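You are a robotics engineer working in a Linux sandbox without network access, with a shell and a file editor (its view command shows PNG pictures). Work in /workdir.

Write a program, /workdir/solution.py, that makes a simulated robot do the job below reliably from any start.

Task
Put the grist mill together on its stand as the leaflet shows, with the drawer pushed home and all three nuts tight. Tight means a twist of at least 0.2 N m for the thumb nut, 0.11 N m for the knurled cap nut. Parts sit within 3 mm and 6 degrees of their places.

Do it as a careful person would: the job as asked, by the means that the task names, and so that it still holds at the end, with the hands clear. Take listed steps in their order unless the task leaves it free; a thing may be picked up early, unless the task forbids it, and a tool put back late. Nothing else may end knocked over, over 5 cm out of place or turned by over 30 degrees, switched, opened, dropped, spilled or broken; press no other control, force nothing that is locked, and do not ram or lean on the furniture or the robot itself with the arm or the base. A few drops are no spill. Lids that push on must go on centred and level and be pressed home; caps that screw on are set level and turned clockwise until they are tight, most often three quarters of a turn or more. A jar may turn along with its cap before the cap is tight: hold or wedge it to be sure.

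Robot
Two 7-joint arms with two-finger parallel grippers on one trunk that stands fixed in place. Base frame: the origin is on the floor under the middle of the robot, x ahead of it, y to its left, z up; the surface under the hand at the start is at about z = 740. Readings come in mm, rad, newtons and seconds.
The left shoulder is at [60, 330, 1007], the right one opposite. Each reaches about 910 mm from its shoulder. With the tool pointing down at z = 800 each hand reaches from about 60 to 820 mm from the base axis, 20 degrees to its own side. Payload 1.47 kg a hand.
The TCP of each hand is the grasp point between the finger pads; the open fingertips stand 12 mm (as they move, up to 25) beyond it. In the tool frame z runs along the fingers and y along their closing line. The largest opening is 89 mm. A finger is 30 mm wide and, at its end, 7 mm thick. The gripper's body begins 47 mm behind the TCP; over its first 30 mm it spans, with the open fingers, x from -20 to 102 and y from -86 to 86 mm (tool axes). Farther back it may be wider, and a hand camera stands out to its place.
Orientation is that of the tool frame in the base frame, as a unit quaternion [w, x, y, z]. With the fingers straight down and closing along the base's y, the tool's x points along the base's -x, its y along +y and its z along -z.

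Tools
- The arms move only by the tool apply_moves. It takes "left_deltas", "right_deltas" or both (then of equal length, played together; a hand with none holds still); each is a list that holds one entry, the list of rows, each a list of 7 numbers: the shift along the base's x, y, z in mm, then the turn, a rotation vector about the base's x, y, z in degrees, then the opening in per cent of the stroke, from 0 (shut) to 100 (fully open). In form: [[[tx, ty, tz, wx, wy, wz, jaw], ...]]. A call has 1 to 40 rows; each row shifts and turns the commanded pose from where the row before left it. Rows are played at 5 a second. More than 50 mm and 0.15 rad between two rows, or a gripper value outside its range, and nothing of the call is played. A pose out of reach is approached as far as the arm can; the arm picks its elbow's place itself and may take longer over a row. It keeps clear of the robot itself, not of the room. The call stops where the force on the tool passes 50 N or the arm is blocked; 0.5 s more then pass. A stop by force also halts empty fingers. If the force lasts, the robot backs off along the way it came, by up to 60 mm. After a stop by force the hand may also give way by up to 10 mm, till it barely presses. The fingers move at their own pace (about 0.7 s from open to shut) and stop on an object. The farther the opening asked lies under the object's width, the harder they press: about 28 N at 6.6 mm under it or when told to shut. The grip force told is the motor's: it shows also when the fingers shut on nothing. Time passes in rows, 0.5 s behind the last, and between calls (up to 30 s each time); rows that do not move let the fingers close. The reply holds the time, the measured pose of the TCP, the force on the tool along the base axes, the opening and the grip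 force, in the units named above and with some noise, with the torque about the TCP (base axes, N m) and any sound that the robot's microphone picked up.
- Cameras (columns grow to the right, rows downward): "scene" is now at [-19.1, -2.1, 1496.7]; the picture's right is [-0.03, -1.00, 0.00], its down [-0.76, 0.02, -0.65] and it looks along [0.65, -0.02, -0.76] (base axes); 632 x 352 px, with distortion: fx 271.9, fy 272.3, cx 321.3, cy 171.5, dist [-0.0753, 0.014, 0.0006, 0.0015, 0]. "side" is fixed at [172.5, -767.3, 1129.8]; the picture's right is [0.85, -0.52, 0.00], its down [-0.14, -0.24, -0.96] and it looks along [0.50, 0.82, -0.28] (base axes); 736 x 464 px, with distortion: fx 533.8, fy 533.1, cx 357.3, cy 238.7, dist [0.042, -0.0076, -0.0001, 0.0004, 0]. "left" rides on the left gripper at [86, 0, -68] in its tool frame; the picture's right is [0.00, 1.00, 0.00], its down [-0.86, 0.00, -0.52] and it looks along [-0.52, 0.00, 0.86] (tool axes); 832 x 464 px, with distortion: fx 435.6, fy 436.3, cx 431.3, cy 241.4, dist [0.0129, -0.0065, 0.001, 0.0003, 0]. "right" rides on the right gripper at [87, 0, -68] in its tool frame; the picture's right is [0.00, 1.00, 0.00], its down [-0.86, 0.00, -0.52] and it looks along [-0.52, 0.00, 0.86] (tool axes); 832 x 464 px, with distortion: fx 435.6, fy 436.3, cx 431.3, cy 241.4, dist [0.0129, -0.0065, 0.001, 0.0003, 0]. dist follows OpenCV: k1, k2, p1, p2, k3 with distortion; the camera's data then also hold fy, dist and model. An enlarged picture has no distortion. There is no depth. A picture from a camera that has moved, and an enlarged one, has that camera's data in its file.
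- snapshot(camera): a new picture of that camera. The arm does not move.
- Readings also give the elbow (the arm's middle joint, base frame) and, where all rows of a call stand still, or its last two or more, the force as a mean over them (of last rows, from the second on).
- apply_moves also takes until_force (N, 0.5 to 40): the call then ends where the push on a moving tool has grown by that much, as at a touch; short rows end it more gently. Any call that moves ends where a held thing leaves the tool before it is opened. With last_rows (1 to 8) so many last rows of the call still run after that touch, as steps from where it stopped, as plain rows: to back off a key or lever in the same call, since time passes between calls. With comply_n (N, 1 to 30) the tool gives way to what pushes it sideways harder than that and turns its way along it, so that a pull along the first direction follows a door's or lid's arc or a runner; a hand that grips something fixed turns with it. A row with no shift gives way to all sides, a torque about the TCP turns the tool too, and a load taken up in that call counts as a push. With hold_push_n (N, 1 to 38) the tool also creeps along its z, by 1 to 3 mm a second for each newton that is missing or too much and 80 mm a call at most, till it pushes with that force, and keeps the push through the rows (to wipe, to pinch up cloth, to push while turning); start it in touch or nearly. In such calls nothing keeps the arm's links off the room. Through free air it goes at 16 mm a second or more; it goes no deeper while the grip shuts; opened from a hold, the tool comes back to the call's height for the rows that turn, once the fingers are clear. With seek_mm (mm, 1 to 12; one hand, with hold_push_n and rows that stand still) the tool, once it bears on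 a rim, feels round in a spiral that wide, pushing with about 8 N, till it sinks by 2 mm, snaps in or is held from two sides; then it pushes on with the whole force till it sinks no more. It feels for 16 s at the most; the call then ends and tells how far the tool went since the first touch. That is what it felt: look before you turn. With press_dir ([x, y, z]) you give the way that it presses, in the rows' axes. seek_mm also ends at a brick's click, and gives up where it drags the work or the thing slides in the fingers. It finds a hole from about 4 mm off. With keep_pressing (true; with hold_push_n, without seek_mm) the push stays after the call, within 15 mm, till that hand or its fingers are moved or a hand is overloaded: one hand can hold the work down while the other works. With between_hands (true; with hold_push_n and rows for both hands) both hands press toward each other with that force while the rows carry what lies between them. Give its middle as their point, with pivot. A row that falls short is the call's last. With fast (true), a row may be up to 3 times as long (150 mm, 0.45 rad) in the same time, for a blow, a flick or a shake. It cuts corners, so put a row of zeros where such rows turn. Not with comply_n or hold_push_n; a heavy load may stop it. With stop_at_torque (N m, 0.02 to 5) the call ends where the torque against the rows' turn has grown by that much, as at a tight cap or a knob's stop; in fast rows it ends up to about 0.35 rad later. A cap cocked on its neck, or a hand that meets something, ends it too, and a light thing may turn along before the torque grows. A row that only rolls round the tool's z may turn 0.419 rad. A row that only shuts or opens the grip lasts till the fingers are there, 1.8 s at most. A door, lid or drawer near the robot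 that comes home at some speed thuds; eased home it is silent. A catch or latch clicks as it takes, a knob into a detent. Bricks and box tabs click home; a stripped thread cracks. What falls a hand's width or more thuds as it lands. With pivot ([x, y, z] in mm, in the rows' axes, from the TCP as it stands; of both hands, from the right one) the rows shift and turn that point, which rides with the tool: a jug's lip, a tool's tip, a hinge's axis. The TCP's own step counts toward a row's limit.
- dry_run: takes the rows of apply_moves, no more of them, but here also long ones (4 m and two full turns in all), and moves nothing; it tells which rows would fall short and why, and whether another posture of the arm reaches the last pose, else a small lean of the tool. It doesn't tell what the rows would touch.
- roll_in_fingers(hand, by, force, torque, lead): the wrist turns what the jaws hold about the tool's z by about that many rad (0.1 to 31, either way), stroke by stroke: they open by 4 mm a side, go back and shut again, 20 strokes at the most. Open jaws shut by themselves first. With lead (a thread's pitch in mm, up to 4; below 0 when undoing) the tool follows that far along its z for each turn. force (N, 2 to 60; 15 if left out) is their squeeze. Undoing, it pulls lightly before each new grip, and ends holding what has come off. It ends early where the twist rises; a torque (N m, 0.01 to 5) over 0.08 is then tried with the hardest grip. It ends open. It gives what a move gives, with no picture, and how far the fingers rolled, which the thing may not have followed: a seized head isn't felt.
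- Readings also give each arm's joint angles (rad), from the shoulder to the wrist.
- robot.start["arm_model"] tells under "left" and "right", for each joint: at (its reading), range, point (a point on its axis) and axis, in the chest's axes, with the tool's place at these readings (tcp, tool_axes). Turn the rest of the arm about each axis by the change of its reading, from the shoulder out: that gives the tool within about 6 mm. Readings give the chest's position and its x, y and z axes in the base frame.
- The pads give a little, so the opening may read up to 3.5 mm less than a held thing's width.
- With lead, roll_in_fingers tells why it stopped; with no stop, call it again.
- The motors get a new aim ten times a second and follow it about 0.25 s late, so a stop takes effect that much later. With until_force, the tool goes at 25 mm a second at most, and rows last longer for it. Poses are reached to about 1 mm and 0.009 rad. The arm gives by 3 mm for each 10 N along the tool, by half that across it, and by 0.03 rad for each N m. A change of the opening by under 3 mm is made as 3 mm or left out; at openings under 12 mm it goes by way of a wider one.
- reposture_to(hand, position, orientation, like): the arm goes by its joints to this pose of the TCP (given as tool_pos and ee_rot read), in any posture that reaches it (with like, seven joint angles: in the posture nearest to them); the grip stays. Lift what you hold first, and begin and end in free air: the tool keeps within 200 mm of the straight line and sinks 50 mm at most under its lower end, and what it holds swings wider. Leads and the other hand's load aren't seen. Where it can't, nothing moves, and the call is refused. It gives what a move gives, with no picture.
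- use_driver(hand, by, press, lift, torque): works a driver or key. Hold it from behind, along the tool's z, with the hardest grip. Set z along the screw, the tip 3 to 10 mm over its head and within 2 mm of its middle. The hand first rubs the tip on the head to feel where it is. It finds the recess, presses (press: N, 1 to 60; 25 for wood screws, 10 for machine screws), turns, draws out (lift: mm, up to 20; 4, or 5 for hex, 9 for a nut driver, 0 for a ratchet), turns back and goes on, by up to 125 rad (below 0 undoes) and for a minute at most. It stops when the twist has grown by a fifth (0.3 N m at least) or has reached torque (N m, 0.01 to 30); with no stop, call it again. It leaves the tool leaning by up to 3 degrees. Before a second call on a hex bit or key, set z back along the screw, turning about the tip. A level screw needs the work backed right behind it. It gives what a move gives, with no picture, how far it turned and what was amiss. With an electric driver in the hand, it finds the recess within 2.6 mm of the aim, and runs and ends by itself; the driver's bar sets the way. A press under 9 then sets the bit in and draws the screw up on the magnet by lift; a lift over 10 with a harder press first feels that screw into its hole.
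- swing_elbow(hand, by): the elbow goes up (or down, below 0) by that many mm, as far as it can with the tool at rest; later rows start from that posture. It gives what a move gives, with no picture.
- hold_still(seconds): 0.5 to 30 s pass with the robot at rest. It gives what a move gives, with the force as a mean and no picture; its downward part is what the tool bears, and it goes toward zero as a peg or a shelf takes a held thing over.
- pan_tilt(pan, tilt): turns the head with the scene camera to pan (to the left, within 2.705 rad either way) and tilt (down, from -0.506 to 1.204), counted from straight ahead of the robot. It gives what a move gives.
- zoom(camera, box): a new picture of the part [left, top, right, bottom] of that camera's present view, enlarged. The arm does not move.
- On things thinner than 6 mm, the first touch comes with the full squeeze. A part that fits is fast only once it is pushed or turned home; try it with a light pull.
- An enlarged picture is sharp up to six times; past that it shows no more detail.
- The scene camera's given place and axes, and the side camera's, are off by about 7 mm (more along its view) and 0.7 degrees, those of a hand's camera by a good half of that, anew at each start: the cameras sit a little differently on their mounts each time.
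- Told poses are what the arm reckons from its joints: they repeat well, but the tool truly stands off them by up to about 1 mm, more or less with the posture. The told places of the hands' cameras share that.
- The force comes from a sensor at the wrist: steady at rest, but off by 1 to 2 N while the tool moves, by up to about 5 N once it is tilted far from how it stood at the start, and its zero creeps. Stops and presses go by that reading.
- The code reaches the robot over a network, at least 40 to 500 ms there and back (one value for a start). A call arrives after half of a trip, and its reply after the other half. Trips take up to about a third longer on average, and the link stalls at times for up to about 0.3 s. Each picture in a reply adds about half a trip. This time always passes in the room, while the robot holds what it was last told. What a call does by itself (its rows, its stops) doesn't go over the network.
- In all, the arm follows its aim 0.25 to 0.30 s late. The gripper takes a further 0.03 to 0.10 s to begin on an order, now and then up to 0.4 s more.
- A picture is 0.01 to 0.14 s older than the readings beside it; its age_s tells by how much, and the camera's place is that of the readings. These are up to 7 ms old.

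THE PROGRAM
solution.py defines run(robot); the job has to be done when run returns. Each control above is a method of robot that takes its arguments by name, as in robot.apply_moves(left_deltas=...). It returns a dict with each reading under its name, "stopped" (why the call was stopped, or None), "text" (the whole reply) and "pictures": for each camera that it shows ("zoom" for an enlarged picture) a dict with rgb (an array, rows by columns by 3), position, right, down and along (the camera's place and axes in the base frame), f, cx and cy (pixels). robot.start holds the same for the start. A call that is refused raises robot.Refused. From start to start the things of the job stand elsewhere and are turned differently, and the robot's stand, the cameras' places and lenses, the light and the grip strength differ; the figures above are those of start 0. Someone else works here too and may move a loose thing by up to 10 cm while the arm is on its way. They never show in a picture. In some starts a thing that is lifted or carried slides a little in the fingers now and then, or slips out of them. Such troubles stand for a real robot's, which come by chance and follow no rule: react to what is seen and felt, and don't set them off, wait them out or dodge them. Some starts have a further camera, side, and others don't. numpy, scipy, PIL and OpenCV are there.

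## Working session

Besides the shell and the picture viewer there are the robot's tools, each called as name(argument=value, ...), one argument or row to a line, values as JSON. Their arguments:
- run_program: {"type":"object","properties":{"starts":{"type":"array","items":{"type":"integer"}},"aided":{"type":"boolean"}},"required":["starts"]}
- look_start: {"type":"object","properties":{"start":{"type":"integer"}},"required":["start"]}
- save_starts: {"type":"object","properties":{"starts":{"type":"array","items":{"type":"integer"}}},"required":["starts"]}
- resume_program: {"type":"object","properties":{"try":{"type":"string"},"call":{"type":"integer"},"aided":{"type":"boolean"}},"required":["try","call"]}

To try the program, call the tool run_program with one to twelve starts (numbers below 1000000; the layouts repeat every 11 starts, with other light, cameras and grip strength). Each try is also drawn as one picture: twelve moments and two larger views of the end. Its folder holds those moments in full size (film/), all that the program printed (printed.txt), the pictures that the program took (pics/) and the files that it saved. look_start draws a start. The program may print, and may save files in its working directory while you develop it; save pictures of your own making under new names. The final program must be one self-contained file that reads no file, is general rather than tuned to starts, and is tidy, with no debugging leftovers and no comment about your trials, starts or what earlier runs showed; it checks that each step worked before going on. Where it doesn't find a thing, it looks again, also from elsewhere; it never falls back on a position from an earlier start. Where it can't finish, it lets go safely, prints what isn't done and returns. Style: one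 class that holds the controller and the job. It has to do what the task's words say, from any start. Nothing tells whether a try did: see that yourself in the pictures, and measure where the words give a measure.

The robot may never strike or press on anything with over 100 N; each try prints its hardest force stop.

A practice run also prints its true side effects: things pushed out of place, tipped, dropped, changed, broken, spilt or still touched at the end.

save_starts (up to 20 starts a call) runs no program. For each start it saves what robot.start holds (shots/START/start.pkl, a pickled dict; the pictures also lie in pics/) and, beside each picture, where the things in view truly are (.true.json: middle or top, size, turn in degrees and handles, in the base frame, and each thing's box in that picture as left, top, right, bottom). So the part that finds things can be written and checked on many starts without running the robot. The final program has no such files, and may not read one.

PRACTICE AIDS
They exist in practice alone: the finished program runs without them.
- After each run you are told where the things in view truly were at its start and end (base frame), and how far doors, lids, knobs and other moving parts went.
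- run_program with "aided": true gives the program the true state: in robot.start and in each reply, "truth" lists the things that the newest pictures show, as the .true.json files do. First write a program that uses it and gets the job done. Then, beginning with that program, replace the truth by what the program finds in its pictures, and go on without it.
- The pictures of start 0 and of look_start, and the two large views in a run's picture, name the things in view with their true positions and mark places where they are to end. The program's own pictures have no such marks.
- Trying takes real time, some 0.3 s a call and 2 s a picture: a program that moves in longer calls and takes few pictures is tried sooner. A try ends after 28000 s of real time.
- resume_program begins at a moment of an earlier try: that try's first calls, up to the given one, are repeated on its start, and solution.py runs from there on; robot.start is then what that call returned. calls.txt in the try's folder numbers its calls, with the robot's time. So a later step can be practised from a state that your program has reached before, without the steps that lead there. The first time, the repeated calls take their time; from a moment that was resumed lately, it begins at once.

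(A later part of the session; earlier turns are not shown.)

```bash
cd /workdir; cat src/h_job.py; cat src/z_run.py
```

```text
    def survey(self, offset=0):
        """Look over the whole table and find the parts that are still to be fitted."""
        views = []
        for hand, side in SIDES.items():
            self.set_jaws(hand, FULL_OPENING)
            views += [self.look_down(hand, x + offset, self.stand[1, 3] + side * y) for x, y in SURVEY]
        views = [view for view in views if view]
        for view in views:
            view.screens += moved(self.stand, STAND.solids + FURNITURE) + solids_of(self.fitted.values())
        self.rack = self.rack or find_rack(views)
        self.fixtures = solids_of([self.rack])
        self.loose = find_parts(views, self.rack, [step.kind for step in LEAFLET if step.name not in self.fitted])

    def inspect(self, hand, part, reach=7):
        """Fit a part that should stand at about its pose, in an enlarged picture."""
        middle, radius = extent(part.kind, part.pose)
        view, period = self.look(hand, middle, radius + reach + 3), part.kind.period
        view.screens += self.solids(self.parts(part))
        yaws = (0, -4, 4) if period == 360 else wrap(np.arange(0, period, 6), period) if period else (0,)
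        start = search(view, part.kind, [part.pose @ turn(yaw) for yaw in yaws], reach)
        return refine(view, part.kind, start, ON_TABLE * [1, 1, 1, 1, 1, period > 0])

    def check_load(self, hand, view):
        """Find how the held part sits in the fingers now."""
        load = self.held[hand]
        pose, frame = view.tool @ load.in_hand, view.tool.copy()
        frame[:3, 3] = carry(pose, load.grip.point)
        still = refine(view, load.kind, pose, [0.15, 0.3, 0.15, 0.3, 0.3, 0.5], frame)
        slid = refine(view, load.kind, pose, [3, 0.3, 3, 0.3, 5, 0.5], frame, (4, 2.5, 1.5, 1, 0.6, 0.4))
        found = slid if slid.score > still.score + 0.12 else still
        if found.score < SEEN:
            raise Trouble("the part has shifted in the fingers")
        load.in_hand = inverse(view.tool) @ found.pose

    def take_aim(self, hand, goal):
        """The goal on the stand as it lies in the same picture as the held part."""
        view, load = self.look(hand), self.held[hand]
        view.screens += solids_of(self.fitted.values())
        self.check_load(hand, view)
        view.screens += moved(view.tool @ load.in_hand, load.kind.solids)
        stand = refine(view, STAND, self.stand, [1, 1, 0, 0, 0, 0.1])
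        return stand.pose @ inverse(self.stand) @ goal if stand.score > 0.4 else goal

    # ------------------------------------------------------------ handling

    def take_stance(self, stance, width, alone=True):
        """Bring a stance's hand to its posture with the jaws so wide, and return the hand."""
        if np.isinf(stance.cost):
            raise Trouble("no hand gets there")
        if alone:
            self.take_turn(stance.hand)
        self.set_jaws(stance.hand, width)
        self.travel(stance.hand, stance.joints)
        return stance.hand

    def reach_in(self, hand, pose):
        if self.move(hand, pose, until_force=6):
            raise Trouble("something is in the way of the fingers")

    def approach(self, planner):
        """Hover over a part and look at it closely, planning anew until it stands as the plan takes it to."""
        for _ in range(4):
            plan = planner()
            if np.isinf(plan.cost):
                raise Trouble("there is no way to carry the part")
            hand, part = self.take_stance(plan, plan.width), plan.part
            part.pose = part.pose @ plan.turn
            seen = self.inspect(hand, part)
            if seen.score < 0.45:
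                raise Trouble("the part isn't where it was")
            change, part.pose = inverse(part.pose) @ seen.pose, seen.pose
            if np.linalg.norm(change[:3, 3]) < 3 and abs(yaw_of(change)) < 4:
                return plan
        raise Trouble("the part doesn't stay in its place")

    def fetch(self, planner):
        """Pick up a part by the planner's plan, and return that plan."""
        plan = self.approach(planner)
        hand, part, kind = plan.hand, plan.part, plan.part.kind
        self.move(hand, shift(z=HOVER - 10) @ part.pose @ plan.pose)
        self.reach_in(hand, part.pose @ plan.pose)
        self.set_jaws(hand, 0)
        view = self.look(hand)
        gripped = refine(view, kind, search(view, kind, [part.pose], 3), ON_TABLE * [1, 1, 1, 1, 1, kind.period > 0])
        if gripped.score < SEEN or abs(self.opening(hand) - plan.grip.width) > 2.5:
            raise Trouble("the fingers have missed the part")
        self.loose = [other for other in self.loose if other is not part]
        self.held[hand] = Record(kind=kind, in_hand=inverse(view.tool) @ gripped.pose, grip=plan.grip)
        if self.rise(hand, HOVER, until_force=12):
            self.held[hand] = None
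            raise Trouble("the part is caught")
        return plan

    def bring(self, hand, pose, **options):
        """Move the held part straight to a pose."""
        return self.move(hand, pose @ inverse(self.held[hand].in_hand), **options)

    def load_pose(self, hand):
        return self.tool(hand) @ self.held[hand].in_hand

    def let_go(self, hand, height):
        width, self.held[hand] = self.held[hand].grip.width, None
        self.set_jaws(hand, width + 6)
        self.rise(hand, 12, until_force=8)
        self.set_jaws(hand, width + 14)
        self.rise(hand, height - 12, until_force=8)

    def back_off(self, hand):
        """Go straight back to where the hand last stood in free air."""
        if not self.held[hand]:
            self.set_jaws(hand, max(self.jaws[hand], self.opening(hand) + 8))
        if np.linalg.norm((self.havens[hand] - self.tool(hand))[:3, 3]) > 5:
            self.move(hand, self.havens[hand], until_force=15)

    def free_spots(self, part):
        """Poses near a part in which it can stand with room round it."""
        room = self.room(self.parts(part), moved(self.stand, [DRAWER_LANE]))
        gaps = cv2.distanceTransform((room.maps[0] == 0).astype(np.uint8), cv2.DIST_L2, 3).ravel()
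        middle, radius = extent(part.kind, np.eye(4))
        spots = np.array([(x, y) for x in range(360, 601, 20) for y in range(-440, int(room.wall) - 180, 20)])
        costs = np.hypot(*(spots - part.pose[:2, 3]).T) + 12 * np.maximum(radius + 55 - gaps[map_cells(spots)], 0)
        for _ in range(8):
            spot = spots[costs.argmin()]
            for yaw in range(0, max(part.kind.period, 1), 90):
                yield upright(*spot, TABLE, yaw_of(part.pose) + yaw) @ shift(-middle[0], -middle[1])
            costs[np.hypot(*(spots - spot).T) < 90] = np.inf

    def put_down(self, hand, spots=None):
        """Stand the held part on the first of some spots that the hand can reach."""
        load, room = self.held[hand], self.room(self.parts())
        points = hand_points(min(FULL_OPENING, round(load.grip.width + 14)), load.grip.width)
        for spot in spots or self.free_spots(Record(kind=load.kind, pose=self.load_pose(hand))):
            goals = spot @ symmetries(load.kind)
            stance = self.best_stance([hand], room, shift(z=3) @ goals @ inverse(load.in_hand), points, HOVER)
            if np.isfinite(stance.cost):
                break
        else:
            raise Trouble("there is no place to put the part down")
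        self.travel(hand, stance.joints)
        self.bring(hand, shift(z=-4) @ goals[stance.index], until_force=5)
        x, y, _ = self.load_pose(hand)[:3, 3]
        self.loose.append(Record(kind=load.kind, pose=upright(x, y, TABLE, yaw_of(goals[stance.index]))))
        self.let_go(hand, HOVER)

    def plan_step(self, step, candidates, around):
        """The best plan to bring one of some candidates to a step's seat, with other parts around."""
        if step.kind is DRAWER:
            goal, lift = self.stand @ step.seat @ shift(-48), HOVER
        else:
            goal, lift = shift(z=step.stop) @ self.seat_for(step), step.free + 15 - step.stop
        plans = [self.plan(self.room([other for other in around if other is not part]), part, goal, lift, True)
                 for part in candidates if part.kind is step.kind]
        return min(plans, key=lambda plan: plan.cost, default=Record(cost=np.inf, part=None))

    def plan_aside(self, step, part, around):
        """A plan to move a part to a free spot from which it is easily fetched for its step."""
        room = self.room(self.parts(part))
        nearby = Record(kind=part.kind, pose=part.pose)
        for spot in self.free_spots(part) if self.plan(room, nearby, part.pose, HOVER).cost < np.inf else ():
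            if self.plan_step(step, [Record(kind=part.kind, pose=spot)], around).cost < EASY:
                plan = self.plan(room, part, spot, HOVER)
                if plan.cost < np.inf:
                    return plan
        return Record(cost=np.inf)

    def in_lane(self, part):
        """Whether a part stands where the drawer has yet to pass."""
        return ("drawer" not in self.fitted and part.kind is not DRAWER
                and distance(moved(self.stand, [DRAWER_LANE]), carry(part.pose, skin(part.kind.solids, 5))).min() < 0)

    def make_way(self):
        """Move aside the parts that block the drawer, or that will be hard to reach once the mill has grown."""
        built, waiting = list(self.fitted.values()), list(self.loose)
        for step in (step for step in LEAFLET if step.name not in self.fitted):
            around = built + [part for part in waiting if not self.in_lane(part)]
            part = next((part for part in waiting if getattr(part, "ready_for", None) is step), None)
            if not part:
                plan = self.plan_step(step, waiting, around)
                part, around = plan.part, [other for other in around if other is not plan.part]
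                if part and plan.cost < EASY and not self.in_lane(part):
                    part.ready_for = step
                elif part and self.plan_aside(step, part, around).cost < np.inf:
                    plan = self.fetch(functools.partial(self.plan_aside, step, part, around))
                    self.put_down(plan.hand, [plan.goal])
                    self.loose[-1].ready_for = step
            waiting = [other for other in waiting if other is not part]
            built.append(Record(kind=step.kind, pose=self.stand @ step.seat))

    def fetch_for(self, step):
        self.make_way()
        if not any(part.kind is step.kind for part in self.loose):
            raise Trouble("the part isn't found")
        return self.fetch(lambda: self.plan_step(step, self.loose, self.parts()))

    # ------------------------------------------------------------ the drawer

    def slide_in(self, step):
        plan = self.fetch_for(step)
        hand, seat = plan.hand, self.stand @ step.seat
        above = seat @ shift(-104, 0, step.free) @ inverse(self.held[hand].in_hand)
        self.travel(hand, solve(self.arms[hand], above[None], [plan.put])[0][0])
        aim = self.take_aim(hand, seat)
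        self.bring(hand, aim @ shift(-104, 0, step.free - 5))
        if self.bring(hand, aim @ shift(-104, 0, 1.2), until_force=6):
            raise Trouble("something lies before the drawer's slot")
        self.bring(hand, aim @ shift(-48, 0, 1.2), until_force=8)
        if (inverse(aim) @ self.load_pose(hand))[0, 3] < -56:
            self.bring(hand, aim @ shift(-104, 0, 1.2), until_force=8)
            raise Trouble("the drawer doesn't enter its slot")
        self.fitted[step.name] = Record(kind=DRAWER, pose=seat @ shift(-48))
        self.let_go(hand, 50)

    def push_home(self, step):
        """Push the drawer in by its knob with shut fingers."""
        seat, drawer = self.stand @ step.seat, self.fitted[step.name]
        touch = seat @ shift(-82, 0, 14 + fingertip(0))
        tools = np.array([touch @ hand_down(yaw) for yaw in (0, 180)])
        stance = self.best_stance(SIDES, self.room(self.parts()), shift(-58) @ tools, hand_points(0, 0), HOVER)
        hand = self.take_stance(stance, 0)
        self.reach_in(hand, stance.tool)
        for force, stride in ((15, 5), (35, 3)):
            self.move(hand, shift(30) @ tools[stance.index], stride=stride, until_force=force)
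            beyond = carry(inverse(touch), self.tool(hand)[:3, 3])[0]
            if beyond > -1:
                break
        self.move(hand, shift(min(beyond, 0) - 15) @ tools[stance.index])
        self.rise(hand, HOVER + 10)
        drawer.pose = seat @ shift(min(beyond, 0))
        if not -1 < beyond < 5:
            raise Trouble("the drawer doesn't go home")

    # ------------------------------------------------------------ parts that go on from above

    def seat_for(self, step):
        """A part's seat; the rotor's parts take the turn that its hexagons have, with the crank toward the free hand."""
        seat = self.stand @ step.seat
        rotor = [part for part in self.fitted.values() if any(part.kind is kind for kind in ROTOR)]
        if step.kind is CRANK:
            seat = seat @ turn(self.parking_yaw() - yaw_of(step.seat))
        if rotor and any(step.kind is kind for kind in ROTOR):
            seat = seat @ turn(wrap(yaw_of(rotor[-1].pose) - yaw_of(self.stand), 60))
        return seat

    def lower(self, hand, step, seat):
        """Lower the held part to its seat, feeling for the hole and for the hexagon where it sticks."""
        def height():
            return self.load_pose(hand)[2, 3] - seat[2, 3] - step.stop

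        twists = (0, 0, 5, -10, 15, -20, 25, -30) if any(step.kind is kind for kind in ROTOR[1:]) else (0, 0, 0)
        self.bring(hand, shift(z=step.free + 8) @ seat)
        for twist in twists:
            if twist:
                self.rise(hand, 2.5)
                self.bring(hand, self.aims[hand] @ self.held[hand].in_hand @ turn(twist))
            self.rise(hand, -height() - step.press, stride=5, until_force=7)
            if height() > 1.5:
                self.play(hand, [np.zeros(6)] * 3, hold_push_n=10, seek_mm=3, press_dir=[0, 0, -1])
                self.aims[hand] = self.tool(hand)
                self.feel_load(hand, None)
            if height() < 1.5:
                return
        raise Trouble("the part doesn't go down to its seat")

    def drop_in(self, step):
        plan = self.fetch_for(step)
        hand, seat = plan.hand, shift(z=-step.stop) @ plan.goal
        self.travel(hand, plan.put)
        self.lower(hand, step, self.take_aim(hand, seat))
        part = Record(kind=step.kind, pose=plan.goal if step.pitch else seat)
        self.let_go(hand, max(30, step.free + 5 - step.stop))
        seen = self.inspect(hand, part, 3)
        if seen.score < SEEN or np.linalg.norm((seen.pose - part.pose)[:3, 3]) > 2.5:
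            raise Trouble("the part isn't seen in its seat")
        if any(step.kind is kind for kind in ROTOR):
            part.pose = part.pose @ turn(yaw_of(inverse(part.pose) @ seen.pose))
        self.fitted[step.name] = part

    # ------------------------------------------------------------ the nuts

    def over_nut(self, step, hand):
        """A stance over a nut. Its tool pose has the fingertips on the knurled rim, as upright as the arm's reach allows."""
        grip, room = step.kind.grips[0], self.room(self.parts(self.fitted[step.name]))
        seats = self.stand @ step.seat @ symmetries(step.kind) @ shift(z=3.5)
        stance = self.best_stance([hand], room, seats @ grip_pose(grip, -8), hand_points(round(grip.width + 14), grip.width), 40)
        if np.isfinite(stance.cost):
            leans = np.arange(0, 3, 0.4)
            tools = np.array([seats[stance.index] @ grip_pose(grip, -lean) for lean in leans])
            joints, reached = solve(self.arms[hand], tools, [stance.joints] * len(tools))
            costs = np.where(reached, 1.5 * leans + 20 * np.maximum(0.7 - joints[:, 3], 0) - joints[:, 3], np.inf)
            stance.hover, stance.tool = shift(z=40) @ stance.tool, tools[costs.argmin()]
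            stance.cost += costs.min()
        return stance

    def screw_down(self, step, hands, alone=True):
        nut = self.fitted[step.name]
        stance = min((self.over_nut(step, hand) for hand in hands), key=lambda stance: stance.cost)
        hand = self.take_stance(stance, step.kind.grips[0].width + 14, alone)
        for _ in range(10):
            self.reach_in(hand, rolled_as(stance.tool, self.aims[hand]))
            stopped = self.call("roll_in_fingers", hand=hand, by=14, force=15, torque=step.torque, lead=step.pitch)["stopped"]
            self.aims[hand], self.jaws[hand] = self.tool(hand), self.opening(hand)
            self.havens[hand] = rolled_as(stance.hover, self.aims[hand])
            if stopped and "rose to the torque" in stopped:
                break
        else:
            raise Trouble("the nut doesn't get tight")
        self.back_off(hand)
        nut.pose = self.stand @ step.seat
        seen = self.inspect(hand, nut, 6)
        if seen.score < SEEN or np.linalg.norm((seen.pose - nut.pose)[:3, 3]) > 2:
            raise Trouble("the nut isn't down on its seat")

    def tighten_nut(self, step):
        self.screw_down(step, SIDES)

    def free_hand(self):
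        """The hand that is farther from the stand, and holds the crank while the other turns the cap."""
        return "right" if self.stand[1, 3] > 0 else "left"

    def parking_yaw(self):
        return 150 * SIDES[self.free_hand()]

    def find_crank(self, hand):
        """Update the crank's turn from a picture from above."""
        crank = self.fitted["crank"]
        for yaw in (180, 90, 270):
            if self.face([hand], [viewpoint(crank.pose[:3, 3], yaw + more, -31, 230) for more in (0, 30, -30)]):
                view = self.look(hand, crank.pose[:3, 3], 100)
                view.screens += self.solids(self.parts(crank))
                start = search(view, CRANK, [crank.pose @ turn(angle) for angle in range(0, 360, 3)], 2)
                seen = refine(view, CRANK, start, [1, 1, 0, 0, 4, 3])
                if seen.score > 0.4:
                    crank.pose = crank.pose @ turn(yaw_of(inverse(crank.pose) @ seen.pose))
                    return crank
        raise Trouble("the crank isn't seen")

    def turn_crank(self, step, yaw, tolerance):
        """Turn the rotor by the cap nut, clockwise but for small corrections, till the crank points along yaw."""
        hand = OTHER[self.free_hand()]
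        for _ in range(6):
            angle = wrap(yaw - yaw_of(inverse(self.stand) @ self.find_crank(hand).pose) + 160) - 160
            if abs(angle) < tolerance:
                return
            angle, stance, arm = max(angle, -200), self.over_nut(step, hand), self.arms[hand]
            if np.isfinite(stance.cost):
                stance.joints[6] = math.radians(angle / 2) * (arm.axes[6] @ arm.tool[:3, 2])
            self.take_stance(stance, 36)
            self.reach_in(hand, rolled_as(stance.tool, self.aims[hand]))
            self.set_jaws(hand, 0)
            for _ in range(2):
                self.move(hand, self.aims[hand] @ turn(-angle / 2), stop_at_torque=0.15)
            self.havens[hand] = rolled_as(stance.hover, self.aims[hand])
            self.back_off(hand)
        raise Trouble("the crank doesn't come to its place")

    def cage_knob(self, hand):
        """Put level fingers loosely round the crank's knob, so that the rotor can't turn."""
        crank = self.fitted["crank"]
        tools = np.array([crank.pose @ shift(70, 0, 27) @ hand_down(yaw, lean) @ shift(z=-86)
                          for lean in (-85, -80) for yaw in (0, 15, -15, 30, -30)])
        stance = self.best_stance([hand], self.room(self.parts(crank)), tools, hand_points(60, 26), 0)
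        self.take_stance(stance, 60)
        self.reach_in(hand, stance.tool @ shift(z=70))
        self.set_jaws(hand, 26)

    def tighten_cap(self, step):
        holder = self.free_hand()
        self.turn_crank(step, self.parking_yaw(), 35)
        self.cage_knob(holder)
        self.screw_down(step, [OTHER[holder]], alone=False)
        self.set_jaws(holder, 60)
        self.back_off(holder)

    # ------------------------------------------------------------ the job

    def recover(self, attempt):
        """Get both hands clear and empty, and see afresh where everything is."""
        for hand in SIDES:
            self.back_off(hand)
        for hand in SIDES:
            if self.held[hand]:
                self.put_down(hand)
        self.survey(25 * (attempt % 3 - 1))

    def persist(self, name, action):
        """Carry out an action, and after trouble try it afresh."""
        for attempt in range(ATTEMPTS):
            try:
                if attempt:
                    self.recover(attempt)
                return action()
            except Trouble as trouble:
                print(f"{name}: {trouble}")
        raise Trouble(f"giving up on: {name}")

    def actions(self):
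        """The job's actions in their order, each with its name."""
        listed = []
        for step in LEAFLET:
            listed.append((f"fit the {step.name}", self.slide_in if step.kind is DRAWER else self.drop_in, step))
            if step.kind is DRAWER:
                listed.append(("push the drawer home", self.push_home, step))
            elif step.pitch:
                listed.append((f"tighten the {step.name}", self.tighten_cap if step.kind is CAP else self.tighten_nut, step))
        listed.append(("turn the crank to its place", lambda step: self.turn_crank(step, CRANK_YAW, 2), LEAFLET[-1]))
        return [(name, functools.partial(action, step)) for name, action, step in listed]

    def withdraw(self):
        """Leave both hands empty and out of the way."""
        for hand in SIDES:
            with contextlib.suppress(Trouble, self.robot.Refused):
                self.back_off(hand)
                if self.held[hand]:
                    self.put_down(hand)
        for hand in SIDES:
            with contextlib.suppress(Trouble, self.robot.Refused):
                self.park(hand)

    def assemble(self):
        pending = self.actions()
        try:
            self.find_stand()
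            self.calibrate()
            self.survey()
            while pending:
                self.persist(*pending[0])
                pending.pop(0)
        except (Trouble, self.robot.Refused) as trouble:
            print(trouble)
        self.withdraw()
        print("Not done: " + ", ".join(name for name, _ in pending) + "." if pending else "The mill is put together.")


def run(robot):
    Mill(robot).assemble()
```

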